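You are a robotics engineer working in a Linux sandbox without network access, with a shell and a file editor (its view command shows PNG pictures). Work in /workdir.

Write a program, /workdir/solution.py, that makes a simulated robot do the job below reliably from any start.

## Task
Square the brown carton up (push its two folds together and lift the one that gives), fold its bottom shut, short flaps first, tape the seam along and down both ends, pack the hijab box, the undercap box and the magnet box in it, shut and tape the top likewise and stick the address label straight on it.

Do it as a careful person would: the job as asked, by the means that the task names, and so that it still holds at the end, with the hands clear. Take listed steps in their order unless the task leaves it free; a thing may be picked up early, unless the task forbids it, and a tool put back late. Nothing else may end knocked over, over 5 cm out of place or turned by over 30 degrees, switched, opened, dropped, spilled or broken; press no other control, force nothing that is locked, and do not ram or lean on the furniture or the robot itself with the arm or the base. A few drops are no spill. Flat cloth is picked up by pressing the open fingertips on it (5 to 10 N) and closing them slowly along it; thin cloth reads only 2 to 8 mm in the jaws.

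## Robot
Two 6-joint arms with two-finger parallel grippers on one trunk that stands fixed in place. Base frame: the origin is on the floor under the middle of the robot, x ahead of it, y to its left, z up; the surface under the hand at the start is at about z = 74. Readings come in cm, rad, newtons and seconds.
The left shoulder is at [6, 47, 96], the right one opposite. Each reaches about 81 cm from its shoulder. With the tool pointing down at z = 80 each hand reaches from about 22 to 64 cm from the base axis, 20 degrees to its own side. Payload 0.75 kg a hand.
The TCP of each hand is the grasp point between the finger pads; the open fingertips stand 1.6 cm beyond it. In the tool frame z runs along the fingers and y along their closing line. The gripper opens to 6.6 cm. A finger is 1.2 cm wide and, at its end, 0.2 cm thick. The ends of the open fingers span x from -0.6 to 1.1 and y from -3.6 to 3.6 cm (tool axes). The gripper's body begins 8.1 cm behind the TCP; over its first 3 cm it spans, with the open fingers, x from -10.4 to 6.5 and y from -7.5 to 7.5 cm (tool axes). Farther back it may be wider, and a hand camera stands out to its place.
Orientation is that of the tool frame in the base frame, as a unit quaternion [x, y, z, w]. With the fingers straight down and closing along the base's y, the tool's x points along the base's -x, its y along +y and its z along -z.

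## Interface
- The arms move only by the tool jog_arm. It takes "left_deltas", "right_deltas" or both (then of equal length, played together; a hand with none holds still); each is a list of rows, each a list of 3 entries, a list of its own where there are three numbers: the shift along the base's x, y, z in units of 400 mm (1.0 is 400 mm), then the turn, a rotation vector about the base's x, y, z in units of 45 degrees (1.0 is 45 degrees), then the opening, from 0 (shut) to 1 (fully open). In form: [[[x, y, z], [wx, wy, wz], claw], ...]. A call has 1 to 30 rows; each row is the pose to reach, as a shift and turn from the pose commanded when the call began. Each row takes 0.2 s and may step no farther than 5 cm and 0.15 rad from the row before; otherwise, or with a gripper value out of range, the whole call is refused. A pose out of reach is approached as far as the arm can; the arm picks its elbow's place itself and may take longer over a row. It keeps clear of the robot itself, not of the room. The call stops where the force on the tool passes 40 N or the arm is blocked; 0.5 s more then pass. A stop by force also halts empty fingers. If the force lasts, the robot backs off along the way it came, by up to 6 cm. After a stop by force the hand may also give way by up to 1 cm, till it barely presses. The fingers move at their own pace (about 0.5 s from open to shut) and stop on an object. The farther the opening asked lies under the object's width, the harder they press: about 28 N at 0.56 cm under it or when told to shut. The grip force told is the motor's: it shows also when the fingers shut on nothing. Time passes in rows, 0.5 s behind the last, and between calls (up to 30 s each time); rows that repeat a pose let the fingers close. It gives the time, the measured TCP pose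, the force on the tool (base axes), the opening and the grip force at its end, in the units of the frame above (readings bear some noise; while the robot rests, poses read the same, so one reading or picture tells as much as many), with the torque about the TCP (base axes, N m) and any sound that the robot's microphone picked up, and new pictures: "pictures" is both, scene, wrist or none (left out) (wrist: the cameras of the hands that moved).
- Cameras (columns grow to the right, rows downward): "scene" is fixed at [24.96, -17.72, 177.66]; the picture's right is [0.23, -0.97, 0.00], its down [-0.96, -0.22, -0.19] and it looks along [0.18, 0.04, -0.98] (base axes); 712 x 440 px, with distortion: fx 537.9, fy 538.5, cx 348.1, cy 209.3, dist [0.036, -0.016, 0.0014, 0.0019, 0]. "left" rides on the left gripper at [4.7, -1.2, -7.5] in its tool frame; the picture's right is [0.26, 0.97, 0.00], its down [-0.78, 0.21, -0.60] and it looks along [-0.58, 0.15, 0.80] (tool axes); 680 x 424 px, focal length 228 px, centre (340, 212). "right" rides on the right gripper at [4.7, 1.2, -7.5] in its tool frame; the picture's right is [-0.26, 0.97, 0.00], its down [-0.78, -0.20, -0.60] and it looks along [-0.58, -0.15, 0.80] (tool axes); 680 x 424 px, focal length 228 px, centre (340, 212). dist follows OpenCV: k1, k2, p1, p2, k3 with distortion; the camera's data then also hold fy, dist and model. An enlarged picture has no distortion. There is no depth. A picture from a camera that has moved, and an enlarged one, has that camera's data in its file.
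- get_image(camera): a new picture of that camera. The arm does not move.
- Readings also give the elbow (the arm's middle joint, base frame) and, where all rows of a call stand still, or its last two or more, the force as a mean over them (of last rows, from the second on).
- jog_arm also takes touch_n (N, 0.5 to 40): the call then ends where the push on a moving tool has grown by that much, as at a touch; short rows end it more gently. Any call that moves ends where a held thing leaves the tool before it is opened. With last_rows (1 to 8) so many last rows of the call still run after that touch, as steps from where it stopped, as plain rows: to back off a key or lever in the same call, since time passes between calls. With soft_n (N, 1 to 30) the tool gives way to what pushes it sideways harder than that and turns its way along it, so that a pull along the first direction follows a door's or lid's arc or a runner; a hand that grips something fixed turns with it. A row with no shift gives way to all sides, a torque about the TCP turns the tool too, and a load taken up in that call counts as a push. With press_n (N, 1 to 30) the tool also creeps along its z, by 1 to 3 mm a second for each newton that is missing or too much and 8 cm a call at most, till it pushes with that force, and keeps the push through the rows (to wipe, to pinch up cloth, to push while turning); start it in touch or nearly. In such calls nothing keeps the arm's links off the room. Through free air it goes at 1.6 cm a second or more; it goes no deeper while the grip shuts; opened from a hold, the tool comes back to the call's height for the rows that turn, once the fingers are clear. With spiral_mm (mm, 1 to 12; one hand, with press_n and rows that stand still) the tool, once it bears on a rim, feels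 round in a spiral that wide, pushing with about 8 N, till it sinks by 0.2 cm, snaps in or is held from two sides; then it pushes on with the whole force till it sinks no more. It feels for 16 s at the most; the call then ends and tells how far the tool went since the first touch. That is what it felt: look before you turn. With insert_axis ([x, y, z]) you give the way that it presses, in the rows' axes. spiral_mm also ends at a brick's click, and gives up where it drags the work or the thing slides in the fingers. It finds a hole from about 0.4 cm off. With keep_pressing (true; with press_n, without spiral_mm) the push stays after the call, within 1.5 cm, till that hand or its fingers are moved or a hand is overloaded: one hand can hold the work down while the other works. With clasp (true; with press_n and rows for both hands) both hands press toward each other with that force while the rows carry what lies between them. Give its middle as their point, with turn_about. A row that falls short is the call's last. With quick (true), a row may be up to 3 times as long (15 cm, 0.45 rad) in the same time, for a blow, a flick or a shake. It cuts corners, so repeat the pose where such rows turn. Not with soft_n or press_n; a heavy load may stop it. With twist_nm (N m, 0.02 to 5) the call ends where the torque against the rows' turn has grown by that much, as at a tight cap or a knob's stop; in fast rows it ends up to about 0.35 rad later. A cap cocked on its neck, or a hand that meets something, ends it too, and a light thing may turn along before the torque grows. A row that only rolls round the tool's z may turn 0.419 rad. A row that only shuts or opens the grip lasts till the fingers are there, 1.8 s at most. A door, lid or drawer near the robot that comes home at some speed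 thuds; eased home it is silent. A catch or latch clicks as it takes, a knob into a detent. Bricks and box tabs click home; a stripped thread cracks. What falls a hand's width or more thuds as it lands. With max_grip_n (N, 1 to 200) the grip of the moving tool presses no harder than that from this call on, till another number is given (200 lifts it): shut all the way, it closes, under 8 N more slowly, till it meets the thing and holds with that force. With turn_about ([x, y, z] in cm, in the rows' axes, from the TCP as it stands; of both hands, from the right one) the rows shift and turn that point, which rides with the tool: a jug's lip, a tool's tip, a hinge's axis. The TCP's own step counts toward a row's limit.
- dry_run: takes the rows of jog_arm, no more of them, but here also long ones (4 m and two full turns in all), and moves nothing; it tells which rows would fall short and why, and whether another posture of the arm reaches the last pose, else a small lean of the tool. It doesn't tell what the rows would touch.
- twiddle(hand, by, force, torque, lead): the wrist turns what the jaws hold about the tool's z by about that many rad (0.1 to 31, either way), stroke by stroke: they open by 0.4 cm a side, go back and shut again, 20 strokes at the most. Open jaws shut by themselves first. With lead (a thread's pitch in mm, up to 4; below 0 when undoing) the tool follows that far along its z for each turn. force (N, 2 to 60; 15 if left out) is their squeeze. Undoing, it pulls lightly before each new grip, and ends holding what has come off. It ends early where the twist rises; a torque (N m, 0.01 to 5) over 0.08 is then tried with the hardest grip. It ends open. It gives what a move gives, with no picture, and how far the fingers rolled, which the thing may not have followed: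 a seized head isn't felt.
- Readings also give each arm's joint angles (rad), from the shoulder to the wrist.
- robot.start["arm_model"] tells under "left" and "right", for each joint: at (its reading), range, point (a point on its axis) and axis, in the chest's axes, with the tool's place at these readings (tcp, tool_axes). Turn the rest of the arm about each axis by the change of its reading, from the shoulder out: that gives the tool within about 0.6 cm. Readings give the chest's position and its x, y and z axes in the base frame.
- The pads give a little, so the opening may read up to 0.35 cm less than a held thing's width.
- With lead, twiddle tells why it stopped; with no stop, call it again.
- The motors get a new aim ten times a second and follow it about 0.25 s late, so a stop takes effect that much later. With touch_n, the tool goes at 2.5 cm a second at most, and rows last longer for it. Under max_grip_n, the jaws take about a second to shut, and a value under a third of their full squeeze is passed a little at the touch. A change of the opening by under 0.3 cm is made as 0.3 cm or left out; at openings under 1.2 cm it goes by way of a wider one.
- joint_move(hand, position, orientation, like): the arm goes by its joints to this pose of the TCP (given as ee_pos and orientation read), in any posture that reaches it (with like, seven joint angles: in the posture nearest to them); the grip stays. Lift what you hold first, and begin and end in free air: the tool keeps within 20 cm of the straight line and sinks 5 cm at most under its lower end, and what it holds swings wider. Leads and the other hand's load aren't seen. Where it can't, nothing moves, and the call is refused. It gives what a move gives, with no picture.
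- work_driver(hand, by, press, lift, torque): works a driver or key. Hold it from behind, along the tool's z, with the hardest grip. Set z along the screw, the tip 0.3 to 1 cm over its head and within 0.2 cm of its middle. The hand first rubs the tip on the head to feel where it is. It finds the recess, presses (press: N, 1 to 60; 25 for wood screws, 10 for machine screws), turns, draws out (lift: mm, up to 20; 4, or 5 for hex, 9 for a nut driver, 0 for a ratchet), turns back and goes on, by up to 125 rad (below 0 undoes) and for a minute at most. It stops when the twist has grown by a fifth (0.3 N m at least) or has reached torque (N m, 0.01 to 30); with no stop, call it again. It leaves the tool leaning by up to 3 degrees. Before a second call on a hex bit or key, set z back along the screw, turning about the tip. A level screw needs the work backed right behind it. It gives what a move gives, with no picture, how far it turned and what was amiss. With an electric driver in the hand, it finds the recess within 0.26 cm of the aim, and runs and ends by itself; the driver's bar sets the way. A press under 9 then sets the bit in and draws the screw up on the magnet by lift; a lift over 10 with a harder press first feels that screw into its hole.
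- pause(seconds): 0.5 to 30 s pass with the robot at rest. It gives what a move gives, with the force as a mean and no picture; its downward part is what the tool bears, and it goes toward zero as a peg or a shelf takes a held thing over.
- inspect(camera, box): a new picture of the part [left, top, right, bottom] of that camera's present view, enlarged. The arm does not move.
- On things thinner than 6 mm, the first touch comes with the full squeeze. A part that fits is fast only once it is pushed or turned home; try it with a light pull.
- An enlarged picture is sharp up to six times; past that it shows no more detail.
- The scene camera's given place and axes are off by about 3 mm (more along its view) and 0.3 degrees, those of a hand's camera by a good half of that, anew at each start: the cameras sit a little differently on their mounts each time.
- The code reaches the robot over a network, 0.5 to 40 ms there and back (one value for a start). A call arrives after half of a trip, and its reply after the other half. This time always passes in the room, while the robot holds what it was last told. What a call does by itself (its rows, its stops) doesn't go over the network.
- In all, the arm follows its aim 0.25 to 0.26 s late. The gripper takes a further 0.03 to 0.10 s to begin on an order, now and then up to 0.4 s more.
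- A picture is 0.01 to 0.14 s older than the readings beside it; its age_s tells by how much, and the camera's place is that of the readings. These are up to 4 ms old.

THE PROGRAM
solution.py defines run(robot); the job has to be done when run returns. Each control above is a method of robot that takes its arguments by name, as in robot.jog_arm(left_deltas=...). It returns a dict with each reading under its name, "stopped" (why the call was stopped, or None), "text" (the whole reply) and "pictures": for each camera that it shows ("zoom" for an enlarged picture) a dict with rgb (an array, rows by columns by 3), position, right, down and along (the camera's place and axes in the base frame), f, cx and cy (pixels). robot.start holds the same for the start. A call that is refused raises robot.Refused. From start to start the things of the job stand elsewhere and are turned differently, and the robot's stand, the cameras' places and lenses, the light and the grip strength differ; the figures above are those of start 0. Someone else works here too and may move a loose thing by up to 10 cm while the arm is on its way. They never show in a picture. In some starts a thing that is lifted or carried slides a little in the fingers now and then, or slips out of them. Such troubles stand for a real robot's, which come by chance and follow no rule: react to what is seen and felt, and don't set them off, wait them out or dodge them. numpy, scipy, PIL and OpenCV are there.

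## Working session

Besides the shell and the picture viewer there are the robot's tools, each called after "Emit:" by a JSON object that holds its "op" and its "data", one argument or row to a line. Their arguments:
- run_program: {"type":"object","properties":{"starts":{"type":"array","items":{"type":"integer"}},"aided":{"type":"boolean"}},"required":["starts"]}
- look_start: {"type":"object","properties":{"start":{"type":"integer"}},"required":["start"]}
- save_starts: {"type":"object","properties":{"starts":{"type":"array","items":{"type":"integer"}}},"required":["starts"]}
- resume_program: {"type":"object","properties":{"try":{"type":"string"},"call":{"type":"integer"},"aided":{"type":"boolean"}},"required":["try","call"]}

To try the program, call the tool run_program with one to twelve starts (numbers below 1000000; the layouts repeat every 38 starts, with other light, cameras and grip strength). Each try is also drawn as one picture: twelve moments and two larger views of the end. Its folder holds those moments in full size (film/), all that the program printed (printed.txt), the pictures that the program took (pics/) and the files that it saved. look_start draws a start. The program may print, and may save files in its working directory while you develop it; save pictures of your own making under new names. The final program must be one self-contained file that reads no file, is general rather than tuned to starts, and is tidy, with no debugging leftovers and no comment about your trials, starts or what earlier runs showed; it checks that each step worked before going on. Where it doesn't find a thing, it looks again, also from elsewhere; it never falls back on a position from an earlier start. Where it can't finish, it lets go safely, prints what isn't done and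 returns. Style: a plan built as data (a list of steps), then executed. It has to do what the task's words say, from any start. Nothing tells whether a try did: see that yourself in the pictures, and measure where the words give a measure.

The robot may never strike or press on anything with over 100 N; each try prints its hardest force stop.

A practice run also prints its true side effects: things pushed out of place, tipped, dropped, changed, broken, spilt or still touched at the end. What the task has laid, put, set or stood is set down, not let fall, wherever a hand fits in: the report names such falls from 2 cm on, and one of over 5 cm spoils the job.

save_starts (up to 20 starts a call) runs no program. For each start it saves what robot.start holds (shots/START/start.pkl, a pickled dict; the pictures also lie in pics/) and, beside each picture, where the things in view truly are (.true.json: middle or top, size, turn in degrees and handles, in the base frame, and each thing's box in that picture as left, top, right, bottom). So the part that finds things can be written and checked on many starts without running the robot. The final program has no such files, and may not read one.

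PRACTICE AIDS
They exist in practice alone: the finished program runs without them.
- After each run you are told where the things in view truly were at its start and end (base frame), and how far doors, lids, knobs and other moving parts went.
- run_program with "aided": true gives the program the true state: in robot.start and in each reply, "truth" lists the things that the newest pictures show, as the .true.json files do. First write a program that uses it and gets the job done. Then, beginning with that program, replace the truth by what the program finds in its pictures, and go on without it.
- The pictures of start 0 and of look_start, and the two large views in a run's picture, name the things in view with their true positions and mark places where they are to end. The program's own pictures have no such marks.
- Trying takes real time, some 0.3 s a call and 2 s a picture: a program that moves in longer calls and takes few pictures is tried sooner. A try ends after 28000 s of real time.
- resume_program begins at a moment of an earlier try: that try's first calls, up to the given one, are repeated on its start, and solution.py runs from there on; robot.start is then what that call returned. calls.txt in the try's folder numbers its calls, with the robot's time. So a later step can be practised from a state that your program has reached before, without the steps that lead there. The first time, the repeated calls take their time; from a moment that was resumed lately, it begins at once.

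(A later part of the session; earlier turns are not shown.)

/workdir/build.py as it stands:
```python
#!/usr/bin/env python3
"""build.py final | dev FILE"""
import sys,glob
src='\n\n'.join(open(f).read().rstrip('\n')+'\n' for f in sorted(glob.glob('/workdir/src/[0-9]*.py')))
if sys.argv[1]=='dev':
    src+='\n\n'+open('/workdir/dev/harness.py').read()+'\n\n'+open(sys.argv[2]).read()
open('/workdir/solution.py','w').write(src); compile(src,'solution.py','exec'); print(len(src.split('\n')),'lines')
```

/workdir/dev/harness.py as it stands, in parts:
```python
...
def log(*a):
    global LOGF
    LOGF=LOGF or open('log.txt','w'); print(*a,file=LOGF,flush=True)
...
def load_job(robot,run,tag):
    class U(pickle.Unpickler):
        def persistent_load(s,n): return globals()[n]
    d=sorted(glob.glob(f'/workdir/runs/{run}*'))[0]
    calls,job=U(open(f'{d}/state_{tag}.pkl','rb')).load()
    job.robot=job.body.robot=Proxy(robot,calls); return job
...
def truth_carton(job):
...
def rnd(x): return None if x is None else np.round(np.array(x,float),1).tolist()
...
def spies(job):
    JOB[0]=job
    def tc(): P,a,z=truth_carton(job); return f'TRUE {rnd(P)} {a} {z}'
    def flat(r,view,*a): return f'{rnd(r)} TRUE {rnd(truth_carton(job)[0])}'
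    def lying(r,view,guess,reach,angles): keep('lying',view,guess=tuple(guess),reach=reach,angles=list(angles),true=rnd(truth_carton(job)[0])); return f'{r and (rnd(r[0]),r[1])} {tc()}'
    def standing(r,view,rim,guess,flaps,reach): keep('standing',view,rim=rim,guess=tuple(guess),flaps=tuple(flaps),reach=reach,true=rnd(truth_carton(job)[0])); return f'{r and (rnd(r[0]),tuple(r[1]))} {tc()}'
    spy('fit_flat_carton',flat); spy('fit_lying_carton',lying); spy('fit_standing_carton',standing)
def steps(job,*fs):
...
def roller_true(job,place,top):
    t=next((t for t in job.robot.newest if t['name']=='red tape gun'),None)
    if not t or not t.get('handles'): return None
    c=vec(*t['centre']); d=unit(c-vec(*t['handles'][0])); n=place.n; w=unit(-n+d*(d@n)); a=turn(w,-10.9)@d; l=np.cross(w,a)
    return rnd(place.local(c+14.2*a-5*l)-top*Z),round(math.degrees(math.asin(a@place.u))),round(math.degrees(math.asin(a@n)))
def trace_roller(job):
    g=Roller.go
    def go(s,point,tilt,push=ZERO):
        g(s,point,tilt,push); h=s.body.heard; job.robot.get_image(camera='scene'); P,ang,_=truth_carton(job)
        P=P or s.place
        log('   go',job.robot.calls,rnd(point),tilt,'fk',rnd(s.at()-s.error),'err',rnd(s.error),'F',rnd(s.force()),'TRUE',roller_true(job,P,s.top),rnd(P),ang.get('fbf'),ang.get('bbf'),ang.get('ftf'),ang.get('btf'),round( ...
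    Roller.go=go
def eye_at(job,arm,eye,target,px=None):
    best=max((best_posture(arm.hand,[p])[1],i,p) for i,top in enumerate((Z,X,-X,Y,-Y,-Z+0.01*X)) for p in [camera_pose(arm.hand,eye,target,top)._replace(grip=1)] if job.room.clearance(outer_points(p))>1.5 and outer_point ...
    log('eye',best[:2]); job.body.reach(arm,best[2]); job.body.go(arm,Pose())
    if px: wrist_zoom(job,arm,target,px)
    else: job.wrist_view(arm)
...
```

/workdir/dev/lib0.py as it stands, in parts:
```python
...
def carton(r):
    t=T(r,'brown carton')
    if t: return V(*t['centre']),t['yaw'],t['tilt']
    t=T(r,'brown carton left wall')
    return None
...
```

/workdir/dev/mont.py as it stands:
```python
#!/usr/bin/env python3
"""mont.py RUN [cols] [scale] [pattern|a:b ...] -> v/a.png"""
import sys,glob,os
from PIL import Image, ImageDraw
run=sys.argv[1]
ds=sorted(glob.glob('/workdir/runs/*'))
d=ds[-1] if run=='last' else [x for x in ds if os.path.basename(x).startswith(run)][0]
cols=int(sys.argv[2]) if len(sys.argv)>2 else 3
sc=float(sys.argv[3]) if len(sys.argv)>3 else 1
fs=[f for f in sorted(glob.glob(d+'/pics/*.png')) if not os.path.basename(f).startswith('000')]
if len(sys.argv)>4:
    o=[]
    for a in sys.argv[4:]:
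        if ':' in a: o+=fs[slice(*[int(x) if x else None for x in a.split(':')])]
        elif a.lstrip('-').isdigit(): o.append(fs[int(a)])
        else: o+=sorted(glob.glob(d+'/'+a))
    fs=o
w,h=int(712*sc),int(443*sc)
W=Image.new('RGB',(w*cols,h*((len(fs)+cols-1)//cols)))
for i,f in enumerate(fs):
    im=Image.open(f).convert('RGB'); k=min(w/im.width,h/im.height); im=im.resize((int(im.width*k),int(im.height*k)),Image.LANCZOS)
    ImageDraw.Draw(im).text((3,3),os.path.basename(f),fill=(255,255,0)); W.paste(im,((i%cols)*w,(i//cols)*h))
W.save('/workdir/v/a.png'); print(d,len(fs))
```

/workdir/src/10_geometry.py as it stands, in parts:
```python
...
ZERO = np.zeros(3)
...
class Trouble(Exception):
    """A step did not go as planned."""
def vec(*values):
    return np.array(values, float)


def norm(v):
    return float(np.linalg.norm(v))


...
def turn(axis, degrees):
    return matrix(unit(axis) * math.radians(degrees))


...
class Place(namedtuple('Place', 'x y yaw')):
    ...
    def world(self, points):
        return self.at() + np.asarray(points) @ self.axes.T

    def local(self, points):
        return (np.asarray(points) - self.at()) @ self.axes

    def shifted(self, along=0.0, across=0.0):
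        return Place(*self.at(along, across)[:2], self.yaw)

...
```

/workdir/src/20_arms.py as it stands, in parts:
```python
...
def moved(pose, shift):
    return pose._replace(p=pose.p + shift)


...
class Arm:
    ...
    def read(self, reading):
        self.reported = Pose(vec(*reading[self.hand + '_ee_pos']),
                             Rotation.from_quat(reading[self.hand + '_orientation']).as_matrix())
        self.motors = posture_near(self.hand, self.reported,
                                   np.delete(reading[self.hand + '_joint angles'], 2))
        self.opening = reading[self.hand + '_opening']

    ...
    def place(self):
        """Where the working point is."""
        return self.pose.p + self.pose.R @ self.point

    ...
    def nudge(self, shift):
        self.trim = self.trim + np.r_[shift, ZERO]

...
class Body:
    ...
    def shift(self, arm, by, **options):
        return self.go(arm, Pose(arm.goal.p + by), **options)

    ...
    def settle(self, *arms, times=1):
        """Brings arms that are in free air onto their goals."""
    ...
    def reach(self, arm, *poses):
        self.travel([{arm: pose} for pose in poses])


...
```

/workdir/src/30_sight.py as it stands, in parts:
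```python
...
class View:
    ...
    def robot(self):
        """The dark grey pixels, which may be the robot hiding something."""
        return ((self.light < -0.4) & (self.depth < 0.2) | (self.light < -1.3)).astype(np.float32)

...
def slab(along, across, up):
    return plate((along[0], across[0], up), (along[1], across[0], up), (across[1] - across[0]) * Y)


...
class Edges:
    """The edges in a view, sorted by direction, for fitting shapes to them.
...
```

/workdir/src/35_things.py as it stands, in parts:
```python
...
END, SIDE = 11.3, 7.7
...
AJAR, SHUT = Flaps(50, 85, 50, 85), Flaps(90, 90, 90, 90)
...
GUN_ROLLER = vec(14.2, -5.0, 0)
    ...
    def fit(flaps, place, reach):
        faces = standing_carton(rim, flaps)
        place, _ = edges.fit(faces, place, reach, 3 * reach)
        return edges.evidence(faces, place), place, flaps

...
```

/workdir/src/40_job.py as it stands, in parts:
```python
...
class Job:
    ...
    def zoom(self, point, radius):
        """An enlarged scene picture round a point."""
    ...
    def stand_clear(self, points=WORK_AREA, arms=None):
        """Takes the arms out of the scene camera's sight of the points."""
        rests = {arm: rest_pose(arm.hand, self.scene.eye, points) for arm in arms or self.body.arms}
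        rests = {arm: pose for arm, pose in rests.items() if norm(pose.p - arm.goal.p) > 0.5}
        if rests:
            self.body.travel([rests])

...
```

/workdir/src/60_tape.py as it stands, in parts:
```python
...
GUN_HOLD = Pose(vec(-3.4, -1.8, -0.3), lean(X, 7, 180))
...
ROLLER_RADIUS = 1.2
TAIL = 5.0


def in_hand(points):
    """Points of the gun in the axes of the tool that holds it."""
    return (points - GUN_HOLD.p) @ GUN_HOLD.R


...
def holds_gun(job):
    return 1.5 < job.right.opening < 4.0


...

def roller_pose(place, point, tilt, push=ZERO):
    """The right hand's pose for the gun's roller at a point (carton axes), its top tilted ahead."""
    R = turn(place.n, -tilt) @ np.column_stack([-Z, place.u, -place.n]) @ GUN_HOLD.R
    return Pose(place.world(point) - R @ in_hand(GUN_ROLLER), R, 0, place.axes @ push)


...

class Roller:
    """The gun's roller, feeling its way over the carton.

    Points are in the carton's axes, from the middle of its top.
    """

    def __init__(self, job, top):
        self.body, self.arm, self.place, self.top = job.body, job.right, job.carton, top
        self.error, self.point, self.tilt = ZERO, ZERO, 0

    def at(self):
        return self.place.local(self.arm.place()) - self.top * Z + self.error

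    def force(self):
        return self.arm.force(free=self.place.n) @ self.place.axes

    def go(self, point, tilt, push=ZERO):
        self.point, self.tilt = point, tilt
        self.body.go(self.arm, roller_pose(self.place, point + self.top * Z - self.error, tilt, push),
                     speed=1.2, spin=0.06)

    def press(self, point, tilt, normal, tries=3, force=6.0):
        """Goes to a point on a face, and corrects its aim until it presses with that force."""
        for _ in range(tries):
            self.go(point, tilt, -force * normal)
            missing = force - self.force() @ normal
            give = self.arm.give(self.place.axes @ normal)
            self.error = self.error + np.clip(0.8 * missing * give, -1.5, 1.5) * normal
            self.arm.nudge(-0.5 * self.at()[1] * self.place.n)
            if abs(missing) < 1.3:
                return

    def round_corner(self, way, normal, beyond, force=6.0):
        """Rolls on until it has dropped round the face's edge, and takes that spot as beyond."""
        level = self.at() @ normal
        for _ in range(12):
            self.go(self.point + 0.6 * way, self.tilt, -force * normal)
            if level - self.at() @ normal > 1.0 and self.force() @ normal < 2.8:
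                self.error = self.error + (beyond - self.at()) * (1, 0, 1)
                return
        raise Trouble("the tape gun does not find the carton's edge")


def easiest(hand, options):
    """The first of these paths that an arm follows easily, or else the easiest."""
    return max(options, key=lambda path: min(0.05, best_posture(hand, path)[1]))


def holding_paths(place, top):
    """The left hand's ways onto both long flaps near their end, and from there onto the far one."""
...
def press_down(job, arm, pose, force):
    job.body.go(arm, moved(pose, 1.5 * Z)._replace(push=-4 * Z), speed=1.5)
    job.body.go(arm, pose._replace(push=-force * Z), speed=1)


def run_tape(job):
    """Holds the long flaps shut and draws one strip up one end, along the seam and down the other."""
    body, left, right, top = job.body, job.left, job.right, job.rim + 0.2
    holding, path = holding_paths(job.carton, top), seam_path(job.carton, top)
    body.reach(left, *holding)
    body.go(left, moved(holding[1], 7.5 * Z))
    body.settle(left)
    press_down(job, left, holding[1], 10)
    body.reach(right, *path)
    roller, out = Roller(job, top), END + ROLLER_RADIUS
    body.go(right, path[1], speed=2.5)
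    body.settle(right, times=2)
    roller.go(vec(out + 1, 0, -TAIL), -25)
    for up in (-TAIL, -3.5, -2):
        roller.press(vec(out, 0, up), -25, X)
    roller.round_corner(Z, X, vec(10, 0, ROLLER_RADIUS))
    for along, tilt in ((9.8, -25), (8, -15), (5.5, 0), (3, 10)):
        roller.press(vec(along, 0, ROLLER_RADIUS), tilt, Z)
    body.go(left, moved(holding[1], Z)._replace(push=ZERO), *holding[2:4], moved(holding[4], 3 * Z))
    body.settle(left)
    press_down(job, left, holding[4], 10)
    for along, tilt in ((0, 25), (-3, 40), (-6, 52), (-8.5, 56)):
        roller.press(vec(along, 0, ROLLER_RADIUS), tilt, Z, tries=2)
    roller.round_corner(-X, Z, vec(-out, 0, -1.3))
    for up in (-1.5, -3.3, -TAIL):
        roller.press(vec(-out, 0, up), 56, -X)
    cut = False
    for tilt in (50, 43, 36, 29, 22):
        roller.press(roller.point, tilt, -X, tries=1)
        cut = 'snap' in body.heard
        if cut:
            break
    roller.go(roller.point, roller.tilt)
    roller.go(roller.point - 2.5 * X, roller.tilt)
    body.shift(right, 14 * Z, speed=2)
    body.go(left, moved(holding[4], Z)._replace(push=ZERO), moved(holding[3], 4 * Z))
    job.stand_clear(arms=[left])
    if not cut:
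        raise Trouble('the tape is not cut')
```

View /workdir/v/a.png

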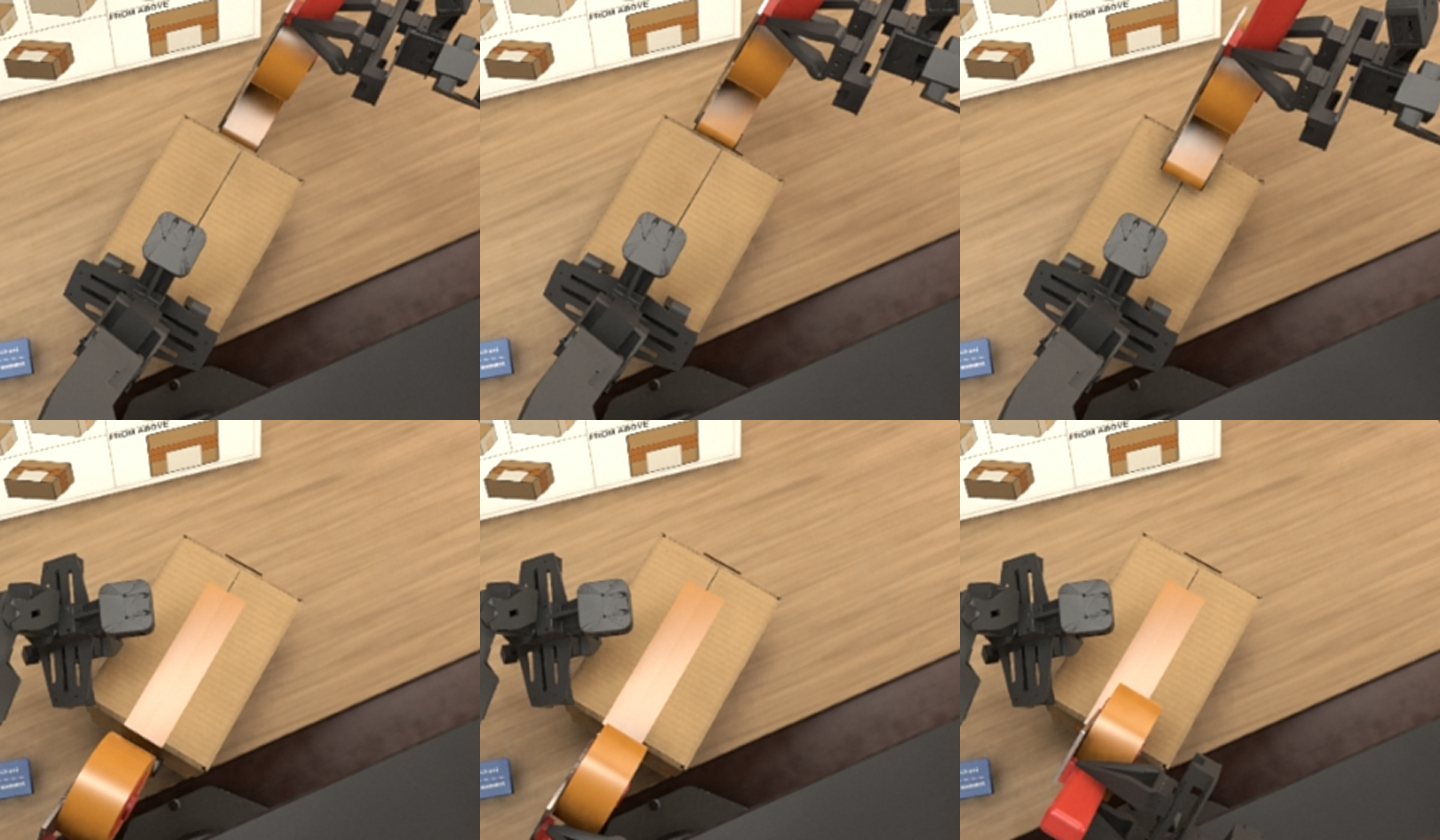

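```bash
cd /workdir; python - <<'EOF'
s=open('src/60_tape.py').read()
a=s.index('class Roller:'); b=s.index('def easiest')
s=s[:a]+'''class Roller:
    """The gun's roller, feeling its way over the carton.

    Points are in the carton's axes, from the middle of its top. The roller is truly
    farther than the readings put it by error.
    """

    def __init__(self, job, top):
        self.job, self.arm, self.place, self.top = job, job.right, job.carton, top
        self.error, self.push, self.heard = vec(0, 0, -0.8), ROLLING_FORCE, ''
        self.handle = self.arm.opening

    def force(self):
        return self.arm.force(free=self.place.n) @ self.place.axes

    def pried(self):
        """By what angle the load has twisted the handle between the fingers."""
        return PRYING * max(0.0, self.arm.opening - self.handle)

    def at(self):
        pose = self.arm.pose
        swing = np.cross(pose.R[:, 2], pose.R @ self.arm.point) @ self.place.axes
        swing *= math.copysign(math.radians(self.pried()), swing @ self.force())
        return self.place.local(self.arm.place()) - self.top * Z + swing + self.error

    def go(self, tilt, *points, push=ZERO):
        self.job.body.go(self.arm, *(roller_pose(self.place, point + self.top * Z - self.error, tilt, push)
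                                     for point in points), speed=1.2, spin=0.06)
        self.heard = self.job.body.heard
        if not holds_gun(self.job):
            raise Trouble('the tape gun has slipped out of the fingers')

    def sight(self):
        """Corrects the error by where the scene camera shows the tape that runs to the roller."""
        believed = self.at()
        guess = self.place.shifted(*believed[:2])
        band = [slab((-ROLLER_RADIUS, 4.1), (-TAPE_WIDTH / 2, TAPE_WIDTH / 2), self.top + believed[2] + 0.8)]
        seen, score = Edges(self.job.zoom(guess.at(2, 0, self.top), 9)).fit(band, guess, 2.5, 6)
        if score > 0.4:
            self.error = self.error + guess.local(seen.at())
        return score

    def press(self, tilt, point, normal, tries=4):
        """Rolls to a point on a face and presses on it as hard as the fingers allow."""
        for _ in range(tries):
            self.go(tilt, point, push=-self.push * normal)
            force, off = self.force() @ normal, point - self.at()
            missing = min(ROLLING_FORCE - force, (3.5 - self.pried()) / 2.5)
            self.arm.nudge(0.5 * off[1] * self.place.n)
            if force < 2 and self.pried() < 1:
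                self.error = self.error + 0.7 * normal
                continue
            self.error = self.error + (off @ normal) * normal
            self.push = float(np.clip(self.push + missing + (off @ normal) / -self.give(normal), 2, 9))
            if missing < 1.2:
                return
        raise Trouble('the tape gun does not bear on the carton')

    def give(self, normal):
        return self.arm.give(self.place.axes @ normal)


'''+s[b:]
a=s.index('    roller, out = Roller'); b=s.index('    body.go(left, moved(holding[4], Z)')
s=s[:a]+'''    roller, out = Roller(job, top), END + ROLLER_RADIUS
    roller.go(-25, vec(out + 3, 0, 1))
    body.settle(right, times=2)
    roller.sight()
    roller.go(-25, vec(out + 2, 0, -TAIL), vec(out + 0.5, 0, -TAIL))
    for up in (-TAIL, -3.2, -1.7):
        roller.press(-25, vec(out, 0, up), X)
    roller.go(-25, vec(out, 0, -1.5), vec(out + 0.3, 0, 2.6), vec(END - 0.9, 0, 2.6))
    for along, tilt in ((END - 1.1, -25), (8, -15), (5.5, 0), (3, 10)):
        roller.press(tilt, vec(along, 0, ROLLER_RADIUS), Z)
    body.go(left, moved(holding[1], Z)._replace(push=ZERO), *holding[2:4], moved(holding[4], 3 * Z))
    body.settle(left)
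    press_down(job, left, holding[4], 10)
    for along, tilt in ((0, 25), (-3, 40), (-6, 52), (-8.5, 56), (-10, 56)):
        roller.press(tilt, vec(along, 0, ROLLER_RADIUS), Z)
    roller.go(56, vec(-10.5, 0, 1.4), vec(-out - 1, 0, 1.4), vec(-out - 1, 0, -1))
    for up in (-1.2, -3):
        roller.press(56, vec(-out, 0, up), -X)
    cut = False
    for tilt, up in ((50, -4), (42, -4.7), (36, -5.3), (32, -5.9)):
        roller.press(tilt, vec(-out, 0, up), -X)
        cut = 'snap' in roller.heard
        if cut:
            break
    roller.go(tilt, vec(-out, 0, up), vec(-out - 2.5, 0, up))
    body.shift(right, 14 * Z, speed=2)
'''+s[b:]
s=s.replace("TAIL = 5.0\n","TAPE_WIDTH, TAIL = 4.8, 5.0\nROLLING_FORCE = 4.5\n\n# The degrees by which the handle has twisted for each cm that it has forced the fingers apart.\nPRYING = 50\n")
open('src/60_tape.py','w').write(s)
h=open('dev/harness.py').read()
a=h.index('def trace_roller'); b=h.index('def eye_at')
h=h[:a]+'''def trace_roller(job,pics=True):
    g=Roller.go
    def go(s,tilt,*points,push=ZERO):
        g(s,tilt,*points,push=push); t=''
        if pics:
            job.robot.get_image(camera='scene'); P,ang,_=truth_carton(job); P=P or s.place
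            t=f"TRUE {roller_true(job,P,s.top)} {rnd(P)}"
        log('   go',job.robot.calls,rnd(points[-1]),tilt,round(norm(push),1),'at',rnd(s.at()),'err',rnd(s.error),'F',rnd(s.force()),'pry',round(s.pried()),t,[w for w in('rip','snap') if w in s.heard])
    Roller.go=go
    si=Roller.sight
    def sight(s): r=si(s); log('   sight',r,rnd(s.error)); return r
    Roller.sight=sight
'''+h[b:]
open('dev/harness.py','w').write(h)
EOF
cat > dev/r5.py <<'EOF'
def run(robot):
    job=load_job(robot,'090','192'); spies(job); job.flaps=AJAR
    trace_roller(job)
    steps(job,run_tape); job.flaps=SHUT
    steps(job,put_gun_back,show_tape)
EOF
python build.py dev dev/r5.py
```

```text
2370 lines
```

Emit:
{"op": "resume_program", "data": {
  "try": "090_start22",
  "call": 192,
  "aided": true
}}

```text
start 22: the program ran to its end; ended at 474 s after 62 calls; force stops 0; side effects: none; picture: runs/095_start22/film.png
truly, at the start (base frame, cm): brown carton middle [38.6, -7.2, 74.2], turned -85.0 degrees; hijab box middle [48.9, 30.0, 75.9], turned -92.0 degrees; brown carton inside top [34.2, -7.5, 81.8], turned -85.0 degrees; undercap box middle [47.6, 11.6, 75.7], turned 17.0 degrees; magnet box middle [34.1, 22.8, 75.3], turned -104.0 degrees; address label middle [60.0, 24.3, 81.5], turned -60.0 degrees; rung bracket middle [38.3, 40.5, 76.1], turned -90.0 degrees; brown carton left bottom flap middle [29.9, -4.4, 74.8], turned to 0.0 degrees (shut 90.0, open 0.0); brown carton front bottom flap middle [29.8, -7.9, 74.2], turned to 0.0 degrees (shut 90.0, open 0.0); rung bracket middle [44.1, 40.5, 76.1], turned -86.0 degrees; brown carton left wall middle [38.4, -3.7, 74.8], turned to 2.0 degrees (shut 90.0, open 0.0); rung bracket middle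 [32.5, 40.5, 76.1], turned -94.0 degrees; rung bracket middle [49.9, 40.5, 76.1], turned -94.0 degrees; brown carton back bottom flap middle [31.0, -22.8, 75.1], turned to 0.0 degrees (shut 90.0, open 0.0); brown carton back wall middle [39.9, -22.1, 75.1], turned to 178.0 degrees (shut 90.0, open 0.0); rung middle [46.5, 45.7, 75.9], turned 0.0 degrees
truly, at the end (base frame, cm): brown carton middle [31.8, -6.2, 86.6], turned -53.0 degrees; hijab box middle [49.7, 34.2, 75.9], turned -163.0 degrees; brown carton inside top [38.0, -1.6, 91.1], turned -53.0 degrees; undercap box middle [33.8, 34.2, 75.7], turned 47.0 degrees; magnet box middle [34.1, 22.8, 75.3], turned -104.0 degrees; address label middle [60.0, 24.3, 81.5], turned -60.0 degrees; rung bracket middle [32.5, 40.5, 76.1], turned -94.0 degrees; rung bracket middle [38.3, 40.5, 76.1], turned -90.0 degrees; rung bracket middle [44.1, 40.5, 76.1], turned -86.0 degrees; brown carton left wall middle [31.3, 7.4, 86.6], turned to 89.9 degrees (shut 90.0, open 0.0); brown carton left bottom flap middle [33.6, 4.3, 91.3], turned to 90.0 degrees (shut 90.0, open 0.0); rung middle [46.5, 45.7, 75.9], turned 0.0 degrees; rung bracket middle [49.9, 40.5, 76.1], turned -94.0 degrees; rung middle [46.5, 50.5, 75.9], turned 0.0 degrees; rung rest middle [46.5, 50.5, 75.0], turned -90.0 degrees; rung middle [46.5, 55.3, 75.9], turned 0.0 degrees
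truly, parts that move: brown carton left bottom flap turns from 90 (shut) to 0 (open) degrees: 0 at the start, 0 to 90.1 on the way, 90 at the end; brown carton front bottom flap turns from 90 (shut) to 0 (open) degrees: 0 at the start, 0 to 89.8 on the way, 89.8 at the end; brown carton left wall turns from 90 (shut) to 0 (open) degrees: 2 at the start, 2 to 90 on the way, 89.9 at the end; brown carton back bottom flap turns from 90 (shut) to 0 (open) degrees: 0 at the start, 0 to 90.3 on the way, 90.3 at the end; brown carton back wall turns from 90 (shut) to 0 (open) degrees: 178 at the start, 90 to 178 on the way, 90.1 at the end; brown carton right wall turns from 90 (shut) to 0 (open) degrees: 90 at the start, 89.8 to 90 on the way, 89.9 at the end; brown carton right bottom flap turns from 90 (shut) to 0 (open) degrees: 91.5 at the start, 91.1 to 91.5 on the way, 91.1 at the end; brown carton left top flap turns from 90 (shut) to 0 (open) degrees: -0 at the start, -0 to -0 on the way, -0 at the end
FAILED run_tape Trouble('the tape gun does not bear on the carton')
```

```bash
cd /workdir; ./lg 095 200 | grep -v '!! call.*heard'; python dev/mont.py last 2 0.7 'pics/*zoom.png'
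```

```text
/workdir/runs/095_start22
>> run_tape call 192 t=396
   go 202 [15.5, 0.0, 1.0] -25 0.0 at [15.6, 0.0, 1.1] err [0.0, 0.0, -0.8] F [-0.4, 4.7, -1.1] pry 0 TRUE ([16.1, 1.4, 1.1], -22, 4) [37.3, -3.9, -54.0] ['rip']
   sight 0.7941814064979553 [0.1, 1.1, -0.8]
   go 207 [13.0, 0.0, -5.0] -25 0.0 at [13.4, -0.1, -4.8] err [0.1, 1.1, -0.8] F [-0.1, 0.9, 0.2] pry 0 TRUE ([13.9, 0.3, -4.9], -22, 4) [37.3, -3.9, -54.0] ['rip']
   go 209 [12.5, 0.0, -5.0] -25 4.5 at [12.2, -0.1, -4.7] err [0.1, 1.1, -0.8] F [3.6, -0.8, 1.5] pry 0 TRUE ([12.5, 0.3, -4.7], -23, 4) [37.3, -3.9, -54.0] ['rip']
   go 211 [12.5, 0.0, -3.2] -25 5.0 at [12.4, -0.0, -3.2] err [0.4, 1.1, -0.8] F [4.0, 1.9, -0.2] pry 0 TRUE ([12.5, 0.5, -3.2], -22, 4) [37.3, -3.9, -54.0] ['rip']
   go 213 [12.5, 0.0, -1.7] -25 5.3 at [12.4, 0.2, -1.6] err [0.5, 1.1, -0.8] F [3.8, 4.8, -2.0] pry 0 TRUE ([12.5, 0.7, -1.7], -21, 4) [37.3, -3.9, -54.0] ['rip']
   go 215 [10.4, 0.0, 2.6] -25 0.0 at [10.8, 0.1, 2.8] err [0.6, 1.1, -0.8] F [-0.2, 2.1, 0.1] pry 0 TRUE ([10.9, 0.5, 2.6], -21, 4) [37.3, -3.9, -54.0] ['rip']
   go 217 [10.2, 0.0, 1.2] -25 5.8 at [12.4, -1.2, -1.4] err [0.6, 1.1, -0.8] F [0.9, 2.8, 0.3] pry 0 TRUE ([12.4, -0.7, -1.5], -15, 1) [37.3, -3.9, -54.0] ['rip']
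   go 219 [10.2, 0.0, 1.2] -25 5.8 at [12.5, -1.0, -2.0] err [0.6, 1.1, -0.1] F [0.8, 3.5, -0.7] pry 0 TRUE ([12.5, -0.5, -2.8], -15, 1) [37.3, -3.9, -54.0] ['rip']
   go 221 [10.2, 0.0, 1.2] -25 5.8 at [12.5, -0.8, -2.2] err [0.6, 1.1, 0.6] F [0.9, 2.3, -0.3] pry 0 TRUE ([12.5, -0.1, -3.7], -15, 1) [37.3, -3.9, -54.0] ['rip']
   go 223 [10.2, 0.0, 1.2] -25 5.8 at [12.5, -0.4, -2.1] err [0.6, 1.1, 1.3] F [0.9, 2.7, -0.7] pry 0 TRUE ([12.5, 0.2, -4.3], -15, 1) [37.3, -3.9, -54.0] ['rip']
Traceback (most recent call last):
  File "solution.py", line 2303, in steps
    try: f(job)
         ~^^^^^
  File "solution.py", line 1859, in run_tape
    roller.press(tilt, vec(along, 0, ROLLER_RADIUS), Z)
    ~~~~~~~~~~~~^^^^^^^^^^^^^^^^^^^^^^^^^^^^^^^^^^^^^^^
  File "solution.py", line 1813, in press
    raise Trouble('the tape gun does not bear on the carton')
<run_path>.Trouble: the tape gun does not bear on the carton

>> put_gun_back call 223 t=425
>> show_tape call 238 t=445
eye (np.float64(0.780392630606191), 4)
eye (np.float64(0.619302840597533), 2)
/workdir/runs/095_start22 4
```

View /workdir/v/a.png

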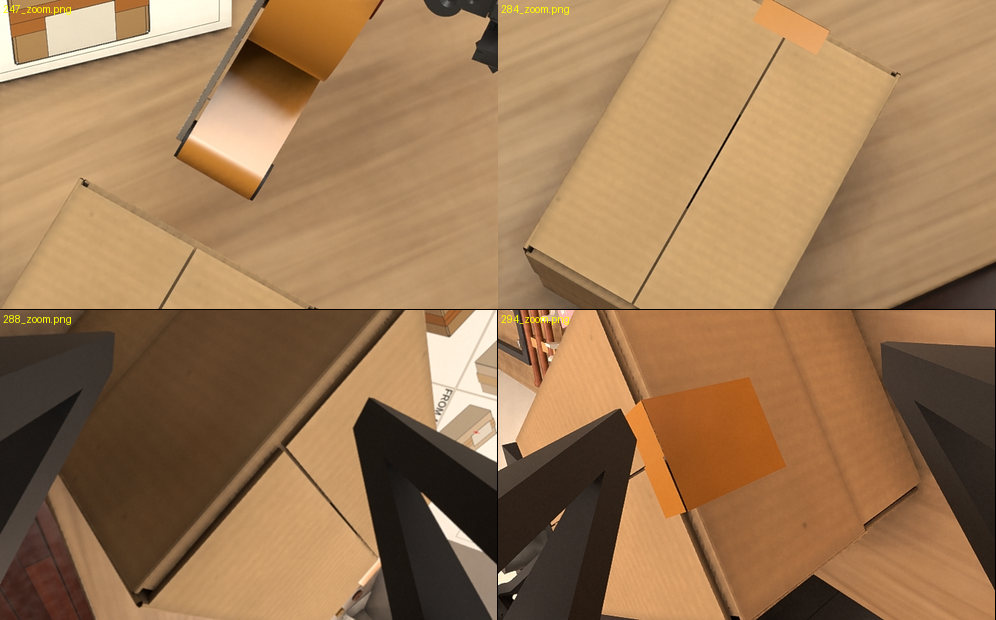

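```bash
cd /workdir; python - <<'EOF'
s=open('src/60_tape.py').read()
s=s.replace('''    roller.go(-25, vec(out, 0, -1.5), vec(out + 0.3, 0, 2.6), vec(END - 0.9, 0, 2.6))
    for along, tilt in ((END - 1.1, -25), (8, -15), (5.5, 0), (3, 10)):
        roller.press(tilt, vec(along, 0, ROLLER_RADIUS), Z)
''','''    roller.go(-25, vec(out, 0, -1.5), vec(out + 0.3, 0, 2.4))
    roller.go(8, vec(END - 1.3, 0, 2.4))
    for along in (END - 1.3, 6.5, 3):
        roller.press(10, vec(along, 0, ROLLER_RADIUS), Z)
''')
open('src/60_tape.py','w').write(s)
h=open('dev/harness.py').read()
h=h.replace("[w for w in('rip','snap') if w in s.heard]","[l for l in s.heard.split(chr(10)) if l.startswith('heard')]")
open('dev/harness.py','w').write(h)
EOF
python build.py dev dev/r5.py
```

```text
2371 lines
```

Emit:
{"op": "resume_program", "data": {
  "try": "090_start22",
  "call": 192,
  "aided": true
}}

```text
start 22: the program ran to its end; ended at 451 s after 58 calls; force stops 1, the hardest at 40 N; side effects: swap carton back bottom is still touched; swap gun is still touched; picture: runs/096_start22/film.png
truly, at the start (base frame, cm): brown carton middle [38.6, -7.2, 74.2], turned -85.0 degrees; hijab box middle [48.9, 30.0, 75.9], turned -92.0 degrees; brown carton inside top [34.2, -7.5, 81.8], turned -85.0 degrees; undercap box middle [47.6, 11.6, 75.7], turned 17.0 degrees; magnet box middle [34.1, 22.8, 75.3], turned -104.0 degrees; address label middle [60.0, 24.3, 81.5], turned -60.0 degrees; rung bracket middle [38.3, 40.5, 76.1], turned -90.0 degrees; brown carton left bottom flap middle [29.9, -4.4, 74.8], turned to 0.0 degrees (shut 90.0, open 0.0); brown carton front bottom flap middle [29.8, -7.9, 74.2], turned to 0.0 degrees (shut 90.0, open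 0.0); rung bracket middle [44.1, 40.5, 76.1], turned -86.0 degrees; brown carton left wall middle [38.4, -3.7, 74.8], turned to 2.0 degrees (shut 90.0, open 0.0); rung bracket middle [32.5, 40.5, 76.1], turned -94.0 degrees; rung bracket middle [49.9, 40.5, 76.1], turned -94.0 degrees; brown carton back bottom flap middle [31.0, -22.8, 75.1], turned to 0.0 degrees (shut 90.0, open 0.0); brown carton back wall middle [39.9, -22.1, 75.1], turned to 178.0 degrees (shut 90.0, open 0.0); rung middle [46.5, 45.7, 75.9], turned 0.0 degrees
truly, at the end (base frame, cm): brown carton middle [31.4, -8.2, 86.6], turned -54.0 degrees; hijab box middle [49.7, 34.2, 75.9], turned -163.0 degrees; undercap box middle [33.8, 34.2, 75.7], turned 47.0 degrees; magnet box middle [34.1, 22.8, 75.3], turned -104.0 degrees; address label middle [60.0, 24.3, 81.5], turned -60.0 degrees; brown carton back bottom flap middle [40.8, -1.5, 91.7], turned to 90.3 degrees (shut 90.0, open 0.0); red tape gun middle [32.4, 4.7, 118.4], turned -47.0 degrees; brown carton back wall middle [43.9, 0.7, 86.6], turned to 90.1 degrees (shut 90.0, open 0.0); brown carton left bottom flap middle [33.4, 2.2, 91.3], turned to 90.0 degrees (shut 90.0, open 0.0); brown carton front bottom flap middle [34.5, -6.0, 91.7], turned to 90.3 degrees (shut 90.0, open 0.0); brown carton left wall middle [31.1, 5.3, 86.6], turned to 89.9 degrees (shut 90.0, open 0.0); brown carton right bottom flap middle [41.9, -9.7, 91.2], turned to 91.4 degrees (shut 90.0, open 0.0); brown carton back top flap middle [43.7, 0.6, 77.8], turned to 2.9 degrees (shut 90.0, open 0.0); brown carton left top flap middle [31.1, 5.3, 78.2], turned to -0.0 degrees (shut 90.0, open 0.0); brown carton right wall middle [44.2, -12.8, 86.6], turned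 to 89.9 degrees (shut 90.0, open 0.0); brown carton front top flap middle [31.4, -8.2, 77.8], turned to -0.1 degrees (shut 90.0, open 0.0)
truly, parts that move: brown carton left bottom flap turns from 90 (shut) to 0 (open) degrees: 0 at the start, 0 to 90.2 on the way, 90 at the end; brown carton front bottom flap turns from 90 (shut) to 0 (open) degrees: 0 at the start, 0 to 90.3 on the way, 90.3 at the end; brown carton left wall turns from 90 (shut) to 0 (open) degrees: 2 at the start, 2 to 90 on the way, 89.9 at the end; brown carton back bottom flap turns from 90 (shut) to 0 (open) degrees: 0 at the start, 0 to 90.3 on the way, 90.3 at the end; brown carton back wall turns from 90 (shut) to 0 (open) degrees: 178 at the start, 90 to 178 on the way, 90.1 at the end; brown carton right wall turns from 90 (shut) to 0 (open) degrees: 90 at the start, 89.9 to 90 on the way, 89.9 at the end; brown carton right bottom flap turns from 90 (shut) to 0 (open) degrees: 91.5 at the start, 91.4 to 91.5 on the way, 91.4 at the end; brown carton left top flap turns from 90 (shut) to 0 (open) degrees: -0 at the start, -0 to -0 on the way, -0 at the end
FAILED run_tape Trouble('the tape gun does not bear on the carton')
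FAILED put_gun_back Trouble('the arm stopped (stopped in row 11 (right hand): the force on the tool passed its limit at 40 N (the readings are from after the stop); the commanded pose is now the measured one)')
```

```bash
cd /workdir; ./lg 096 200 | grep -v '!! call.*heard'; python dev/mont.py last 2 0.7 'pics/*zoom.png'
```

```text
/workdir/runs/096_start22
>> run_tape call 192 t=396
   go 202 [15.5, 0.0, 1.0] -25 0.0 at [15.6, 0.0, 1.1] err [0.0, 0.0, -0.8] F [-0.4, 3.8, -0.9] pry 0 TRUE ([15.9, 1.5, 1.1], -23, 4) [37.3, -3.9, -54.0] []
   sight 0.7999672293663025 [0.2, 1.1, -0.8]
   go 207 [13.0, 0.0, -5.0] -25 0.0 at [13.4, -0.2, -4.7] err [0.2, 1.1, -0.8] F [0.2, -1.1, 1.8] pry 0 TRUE ([13.8, 0.1, -4.9], -22, 3) [37.3, -3.9, -54.0] []
   go 209 [12.5, 0.0, -5.0] -25 4.5 at [12.3, -0.1, -4.7] err [0.2, 1.1, -0.8] F [3.2, 1.8, -0.1] pry 0 TRUE ([12.5, 0.1, -4.7], -23, 3) [37.3, -3.9, -54.0] ['heard: rip']
   go 211 [12.5, 0.0, -5.0] -25 5.4 at [12.4, -0.1, -4.7] err [0.4, 1.1, -0.8] F [4.8, 0.8, 1.1] pry 0 TRUE ([12.6, 0.3, -4.7], -22, 4) [37.3, -3.9, -54.0] []
   go 213 [12.5, 0.0, -3.2] -25 5.0 at [12.4, 0.0, -3.1] err [0.5, 1.1, -0.8] F [3.6, 3.4, -1.4] pry 0 TRUE ([12.6, 0.5, -3.2], -22, 4) [37.3, -3.9, -54.0] ['heard: rip']
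   go 215 [12.5, 0.0, -1.7] -25 5.8 at [12.6, 0.3, -1.7] err [0.5, 1.1, -0.8] F [3.9, 4.7, -2.2] pry 1 TRUE ([12.6, 0.8, -1.8], -21, 4) [37.3, -3.9, -54.0] ['heard: rip']
   go 217 [12.8, 0.0, 2.4] -25 0.0 at [13.3, -0.0, 2.5] err [0.5, 1.1, -0.8] F [0.3, -1.1, 1.7] pry 0 TRUE ([13.4, 0.4, 2.3], -22, 3) [37.3, -3.9, -54.0] []
   go 219 [10.0, 0.0, 2.4] 8 0.0 at [11.0, -0.3, 2.5] err [0.5, 1.1, -0.8] F [0.1, -0.2, 3.0] pry 0 TRUE ([11.2, 0.4, 2.9], 13, 5) [37.3, -3.9, -54.0] []
   go 221 [10.0, 0.0, 1.2] 10 6.5 at [11.5, -0.8, 0.1] err [0.5, 1.1, -0.8] F [1.3, -1.6, 3.9] pry 0 TRUE ([11.9, -0.0, 0.5], 17, 3) [37.3, -3.9, -54.0] ['heard: rip']
   go 223 [6.5, 0.0, 1.2] 10 2.9 at [11.4, 0.3, 1.3] err [0.5, 1.1, 0.3] F [5.1, -2.3, 0.1] pry 1 TRUE ([11.7, 0.9, 0.8], 22, 4) [37.3, -3.9, -54.0] []
   go 225 [3.0, 0.0, 1.2] 10 4.3 at [5.3, -0.0, 1.6] err [0.5, 1.1, 0.1] F [1.5, -3.1, 5.4] pry 2 TRUE ([5.6, 0.7, 1.2], 19, 4) [37.3, -3.9, -54.0] ['heard: rip']
   go 231 [0.0, 0.0, 1.2] 25 4.8 at [1.6, -0.5, 0.9] err [0.5, 1.1, -0.3] F [0.3, -0.2, 3.9] pry 2 TRUE ([1.7, 0.6, 1.2], 32, 4) [37.3, -3.9, -54.0] ['heard: rip']
   go 233 [-3.0, 0.0, 1.2] 40 4.5 at [-2.0, -0.3, 0.8] err [0.5, 1.1, 0.0] F [-0.2, -0.1, 3.8] pry 1 TRUE ([-1.8, 0.6, 1.1], 46, 4) [37.3, -3.9, -54.0] ['heard: rip']
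   go 235 [-6.0, 0.0, 1.2] 52 4.5 at [-5.0, -0.1, 1.0] err [0.5, 1.1, 0.4] F [0.4, -0.8, 3.9] pry 1 TRUE ([-4.9, 1.0, 1.0], 57, 4) [37.3, -3.9, -54.0] ['heard: rip']
   go 237 [-8.5, 0.0, 1.2] 56 4.8 at [-7.3, 0.1, 1.1] err [0.5, 1.1, 0.7] F [0.6, -0.4, 4.2] pry 1 TRUE ([-7.3, 1.4, 1.1], 62, 5) [37.3, -3.9, -54.0] ['heard: rip']
   go 239 [-10.0, 0.0, 1.2] 56 4.9 at [-8.7, 0.1, 1.2] err [0.5, 1.1, 0.7] F [1.1, -0.6, 4.3] pry 1 TRUE ([-8.6, 1.3, 1.1], 62, 5) [37.3, -3.9, -54.0] []
   go 241 [-13.5, 0.0, -1.0] 56 0.0 at [-12.7, 0.9, 0.4] err [0.5, 1.1, 0.8] F [-0.9, 0.8, 1.9] pry 0 TRUE ([-12.7, 1.4, 0.4], 62, 6) [37.4, -3.9, -54.0] []
   go 243 [-12.5, 0.0, -1.2] 56 5.2 at [-8.5, 2.2, 1.2] err [0.5, 1.1, 0.8] F [-1.2, 1.0, 2.4] pry 0 TRUE ([-8.6, 2.5, 1.1], 68, 5) [37.5, -3.8, -54.0] []
   go 245 [-12.5, 0.0, -1.2] 56 5.2 at [-8.1, 1.2, 1.2] err [-0.2, 1.1, 0.8] F [-0.4, 1.3, 2.0] pry 0 TRUE ([-7.5, 1.5, 1.1], 68, 4) [37.5, -3.8, -54.0] []
   go 247 [-12.5, 0.0, -1.2] 56 5.2 at [-8.1, 0.7, 1.3] err [-0.9, 1.1, 0.8] F [-0.3, 1.7, 1.9] pry 0 TRUE ([-6.8, 1.1, 1.1], 68, 4) [37.5, -3.8, -54.0] []
   go 249 [-12.5, 0.0, -1.2] 56 5.2 at [-8.2, 0.2, 1.3] err [-1.6, 1.1, 0.8] F [-0.4, 1.3, 2.0] pry 0 TRUE ([-6.1, 0.5, 1.2], 68, 4) [37.5, -3.8, -54.0] []
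Traceback (most recent call last):
  File "solution.py", line 2304, in steps
    try: f(job)
         ~^^^^^
  File "solution.py", line 1868, in run_tape
    roller.press(56, vec(-out, 0, up), -X)
    ~~~~~~~~~~~~^^^^^^^^^^^^^^^^^^^^^^^^^^
  File "solution.py", line 1813, in press
    raise Trouble('the tape gun does not bear on the carton')
<run_path>.Trouble: the tape gun does not bear on the carton

>> put_gun_back call 249 t=448
   ~~~~~~~~~~~^^^^^^^^^^^^^^^
  File "solution.py", line 483, in _sweep
    self.move([{arm: route[min(i, len(route) - 1)] for arm, route in routes.items()}
    ~~~~~~~~~^^^^^^^^^^^^^^^^^^^^^^^^^^^^^^^^^^^^^^^^^^^^^^^^^^^^^^^^^^^^^^^^^^^^^^^
               for i in range(max(map(len, routes.values())))], speed=4.5, spin=0.14)
               ^^^^^^^^^^^^^^^^^^^^^^^^^^^^^^^^^^^^^^^^^^^^^^^^^^^^^^^^^^^^^^^^^^^^^^
  File "solution.py", line 417, in move
    raise Trouble(f'the arm stopped ({why})')
<run_path>.Trouble: the arm stopped (stopped in row 11 (right hand): the force on the tool passed its limit at 40 N (the readings are from after the stop); the commanded pose is now the measured one)

/workdir/runs/096_start22 1
```

View /workdir/v/a.png

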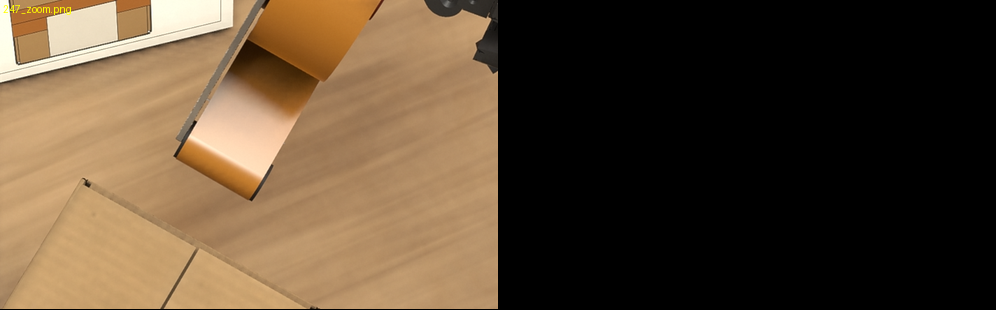

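```bash
cd /workdir; python - <<'EOF'
s=open('src/60_tape.py').read()
a=s.index('def roller_pose'); b=s.index('def easiest')
s=s[:a]+'''def gun_upright(place, tilt):
    """The tool's axes for the gun on its way along the carton, with its top tilted ahead."""
    return turn(place.n, -tilt) @ np.column_stack([-Z, place.u, -place.n]) @ GUN_HOLD.R


class Roller:
    """The gun's roller, feeling its way over the carton.

    Points are in the carton's axes, from the middle of its top.
    """

    def __init__(self, job):
        self.job, self.arm, self.place, self.top = job, job.right, job.carton, job.rim + 0.2
        self.handle, self.lead, self.push, self.cut = self.arm.opening, ZERO, ROLLING_FORCE, False

    def pose(self, tilt, point, push=ZERO):
        return self.arm.at(self.place.world(point + self.top * Z), gun_upright(self.place, tilt), 0,
                           self.place.axes @ push)

    def force(self):
        return self.arm.force(free=self.place.n) @ self.place.axes

    def pried(self):
        """By what angle the load has twisted the handle between the fingers."""
        return PRYING * max(0.0, self.arm.opening - self.handle)

    def at(self):
        pose = self.arm.pose
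        swing = np.cross(pose.R[:, 2], pose.R @ self.arm.point) @ self.place.axes
        swing *= math.copysign(math.radians(self.pried()), swing @ self.force())
        return self.place.local(self.arm.place()) - self.top * Z + swing

    def learn(self, error):
        """Notes that the roller is farther than it was taken to be by that much."""
        self.arm.point = self.arm.point + self.place.axes @ error @ self.arm.pose.R

    def go(self, tilt, point, push=ZERO):
        self.job.body.go(self.arm, self.pose(tilt, point + self.lead, push), speed=1.2, spin=0.06)
        self.cut = 'snap' in self.job.body.heard
        if not holds_gun(self.job):
            raise Trouble('the tape gun has slipped out of the fingers')
        return point - self.at()

    def hover(self, tilt, point):
        """Comes to a point in the air, against the pull of the tape."""
        for _ in range(4):
            off = self.go(tilt, point)
            self.lead = np.clip(self.lead + 0.8 * off, -2.5, 2.5)
            if norm(off) < 0.5:
                return

    def sight(self):
        """Learns where the roller is from the tape that runs to it, as the scene camera shows it."""
        along, across, up = self.at()
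        guess = self.place.shifted(along, across)
        band = slab((-ROLLER_RADIUS, 4.1), (-TAPE_WIDTH / 2, TAPE_WIDTH / 2), self.top + up + 0.8)
        seen, score = Edges(self.job.zoom(guess.at(2, 0, self.top), 9)).fit([band], guess, 2.5, 6)
        if score > 0.4:
            self.learn(guess.local(seen.at()))
        return score

    def press(self, tilt, point, normal):
        """Rolls to a point on a face, and presses on it as hard as the fingers allow."""
        self.lead = self.lead - (self.lead @ normal) * normal
        for _ in range(5):
            off, force = self.go(tilt, point, -self.push * normal), self.force() @ normal
            deep, give = off @ normal, self.arm.give(self.place.axes @ normal)
            self.lead = np.clip(self.lead + 0.6 * (off - deep * normal), -2.5, 2.5)
            if self.cut:
                return
            if force < 2 and self.pried() < 1:
                self.learn(0.6 * normal)
                continue
            missing = min(ROLLING_FORCE - force, (3.5 - self.pried()) / 2.5)
            self.learn(np.clip(deep, -0.6, 0.6) * normal)
            self.push = float(np.clip(self.push + missing - np.clip(deep, -0.6, 0.6) / give, 2, 9))
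            if missing < 1.2 and norm(off) < 1.2:
                return
        raise Trouble('the tape gun does not bear on the carton')


'''+s[b:]
a=s.index('def run_tape')
s=s[:a]+'''def run_tape(job):
    """Holds the long flaps shut and draws one strip up one end, along the seam and down the other."""
    body, left, right, roller = job.body, job.left, job.right, Roller(job)
    holding, out = holding_paths(job.carton, roller.top), END + ROLLER_RADIUS
    body.reach(left, *holding)
    body.go(left, moved(holding[1], 7.5 * Z))
    body.settle(left)
    press_down(job, left, holding[1], 10)
    body.reach(right, *(roller.pose(tilt, vec(along, 0, up)) for tilt, along, up in (
        (-25, out + 4, 8), (-25, out, -TAIL), (10, 3, 1.2), (56, -out, 1.2), (32, -out, -TAIL))))
    roller.hover(-25, vec(out + 3, 0, 1))
    roller.sight()
    roller.hover(-25, vec(out + 1, 0, -TAIL))
    for up in (-TAIL, -3.2, -1.7):
        roller.press(-25, vec(out, 0, up), X)
    roller.go(-25, vec(out + 0.3, 0, 2.4))
    roller.hover(5, vec(END - 1.5, 0, 2.4))
    for along in (END - 1.5, 6.5, 3):
        roller.press(8, vec(along, 0, ROLLER_RADIUS), Z)
    body.go(left, moved(holding[1], Z)._replace(push=ZERO), *holding[2:4], moved(holding[4], 3 * Z))
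    body.settle(left)
    press_down(job, left, holding[4], 10)
    for along, tilt in ((0, 22), (-3, 36), (-6, 48), (-8.3, 52), (1.3 - END, 52)):
        roller.press(tilt, vec(along, 0, ROLLER_RADIUS), Z)
    roller.go(52, vec(-out - 0.8, 0, 1.6))
    roller.hover(56, vec(-out - 0.6, 0, -2))
    for tilt, up in ((56, -2), (54, -3.3), (46, -4.2), (39, -4.8), (33, -5.4), (28, -6)):
        roller.press(tilt, vec(-out, 0, up), -X)
        if roller.cut:
            break
    cut = roller.cut
    roller.go(tilt, vec(-out - 2.5, 0, up))
    body.shift(right, 14 * Z, speed=2)
    body.go(left, moved(holding[4], Z)._replace(push=ZERO), moved(holding[3], 4 * Z))
    job.stand_clear(arms=[left])
    if not cut:
        raise Trouble('the tape is not cut')
'''
open('src/60_tape.py','w').write(s)
h=open('dev/harness.py').read()
a=h.index('def trace_roller'); b=h.index('def eye_at')
h=h[:a]+'''def trace_roller(job,pics=True):
    g=Roller.go
    def go(s,tilt,point,push=ZERO):
        r=g(s,tilt,point,push); t=''
        if pics:
            job.robot.get_image(camera='scene'); P,ang,_=truth_carton(job); P=P or s.place
            t=f"TRUE {roller_true(job,P,s.top)}"
        log('   go',job.robot.calls,rnd(point),tilt,round(norm(push),1),'at',rnd(s.at()),'lead',rnd(s.lead),'pt',rnd(s.arm.point-in_hand(GUN_ROLLER)),'F',rnd(s.force()),'pry',round(s.pried()),t,*[l for l in job.body.heard.split(chr(10)) if l.startswith('heard')])
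        return r
    Roller.go=go
    si=Roller.sight
    def sight(s): r=si(s); log('   sight',round(r,2)); return r
    Roller.sight=sight
'''+h[b:]
open('dev/harness.py','w').write(h)
EOF
cat > dev/r5.py <<'EOF'
def run(robot):
    job=load_job(robot,'090','192'); spies(job); job.flaps=AJAR
    trace_roller(job)
    if steps(job,run_tape): job.flaps=SHUT; steps(job,put_gun_back,show_tape)
EOF
python build.py dev dev/r5.py
```

```text
2373 lines
```

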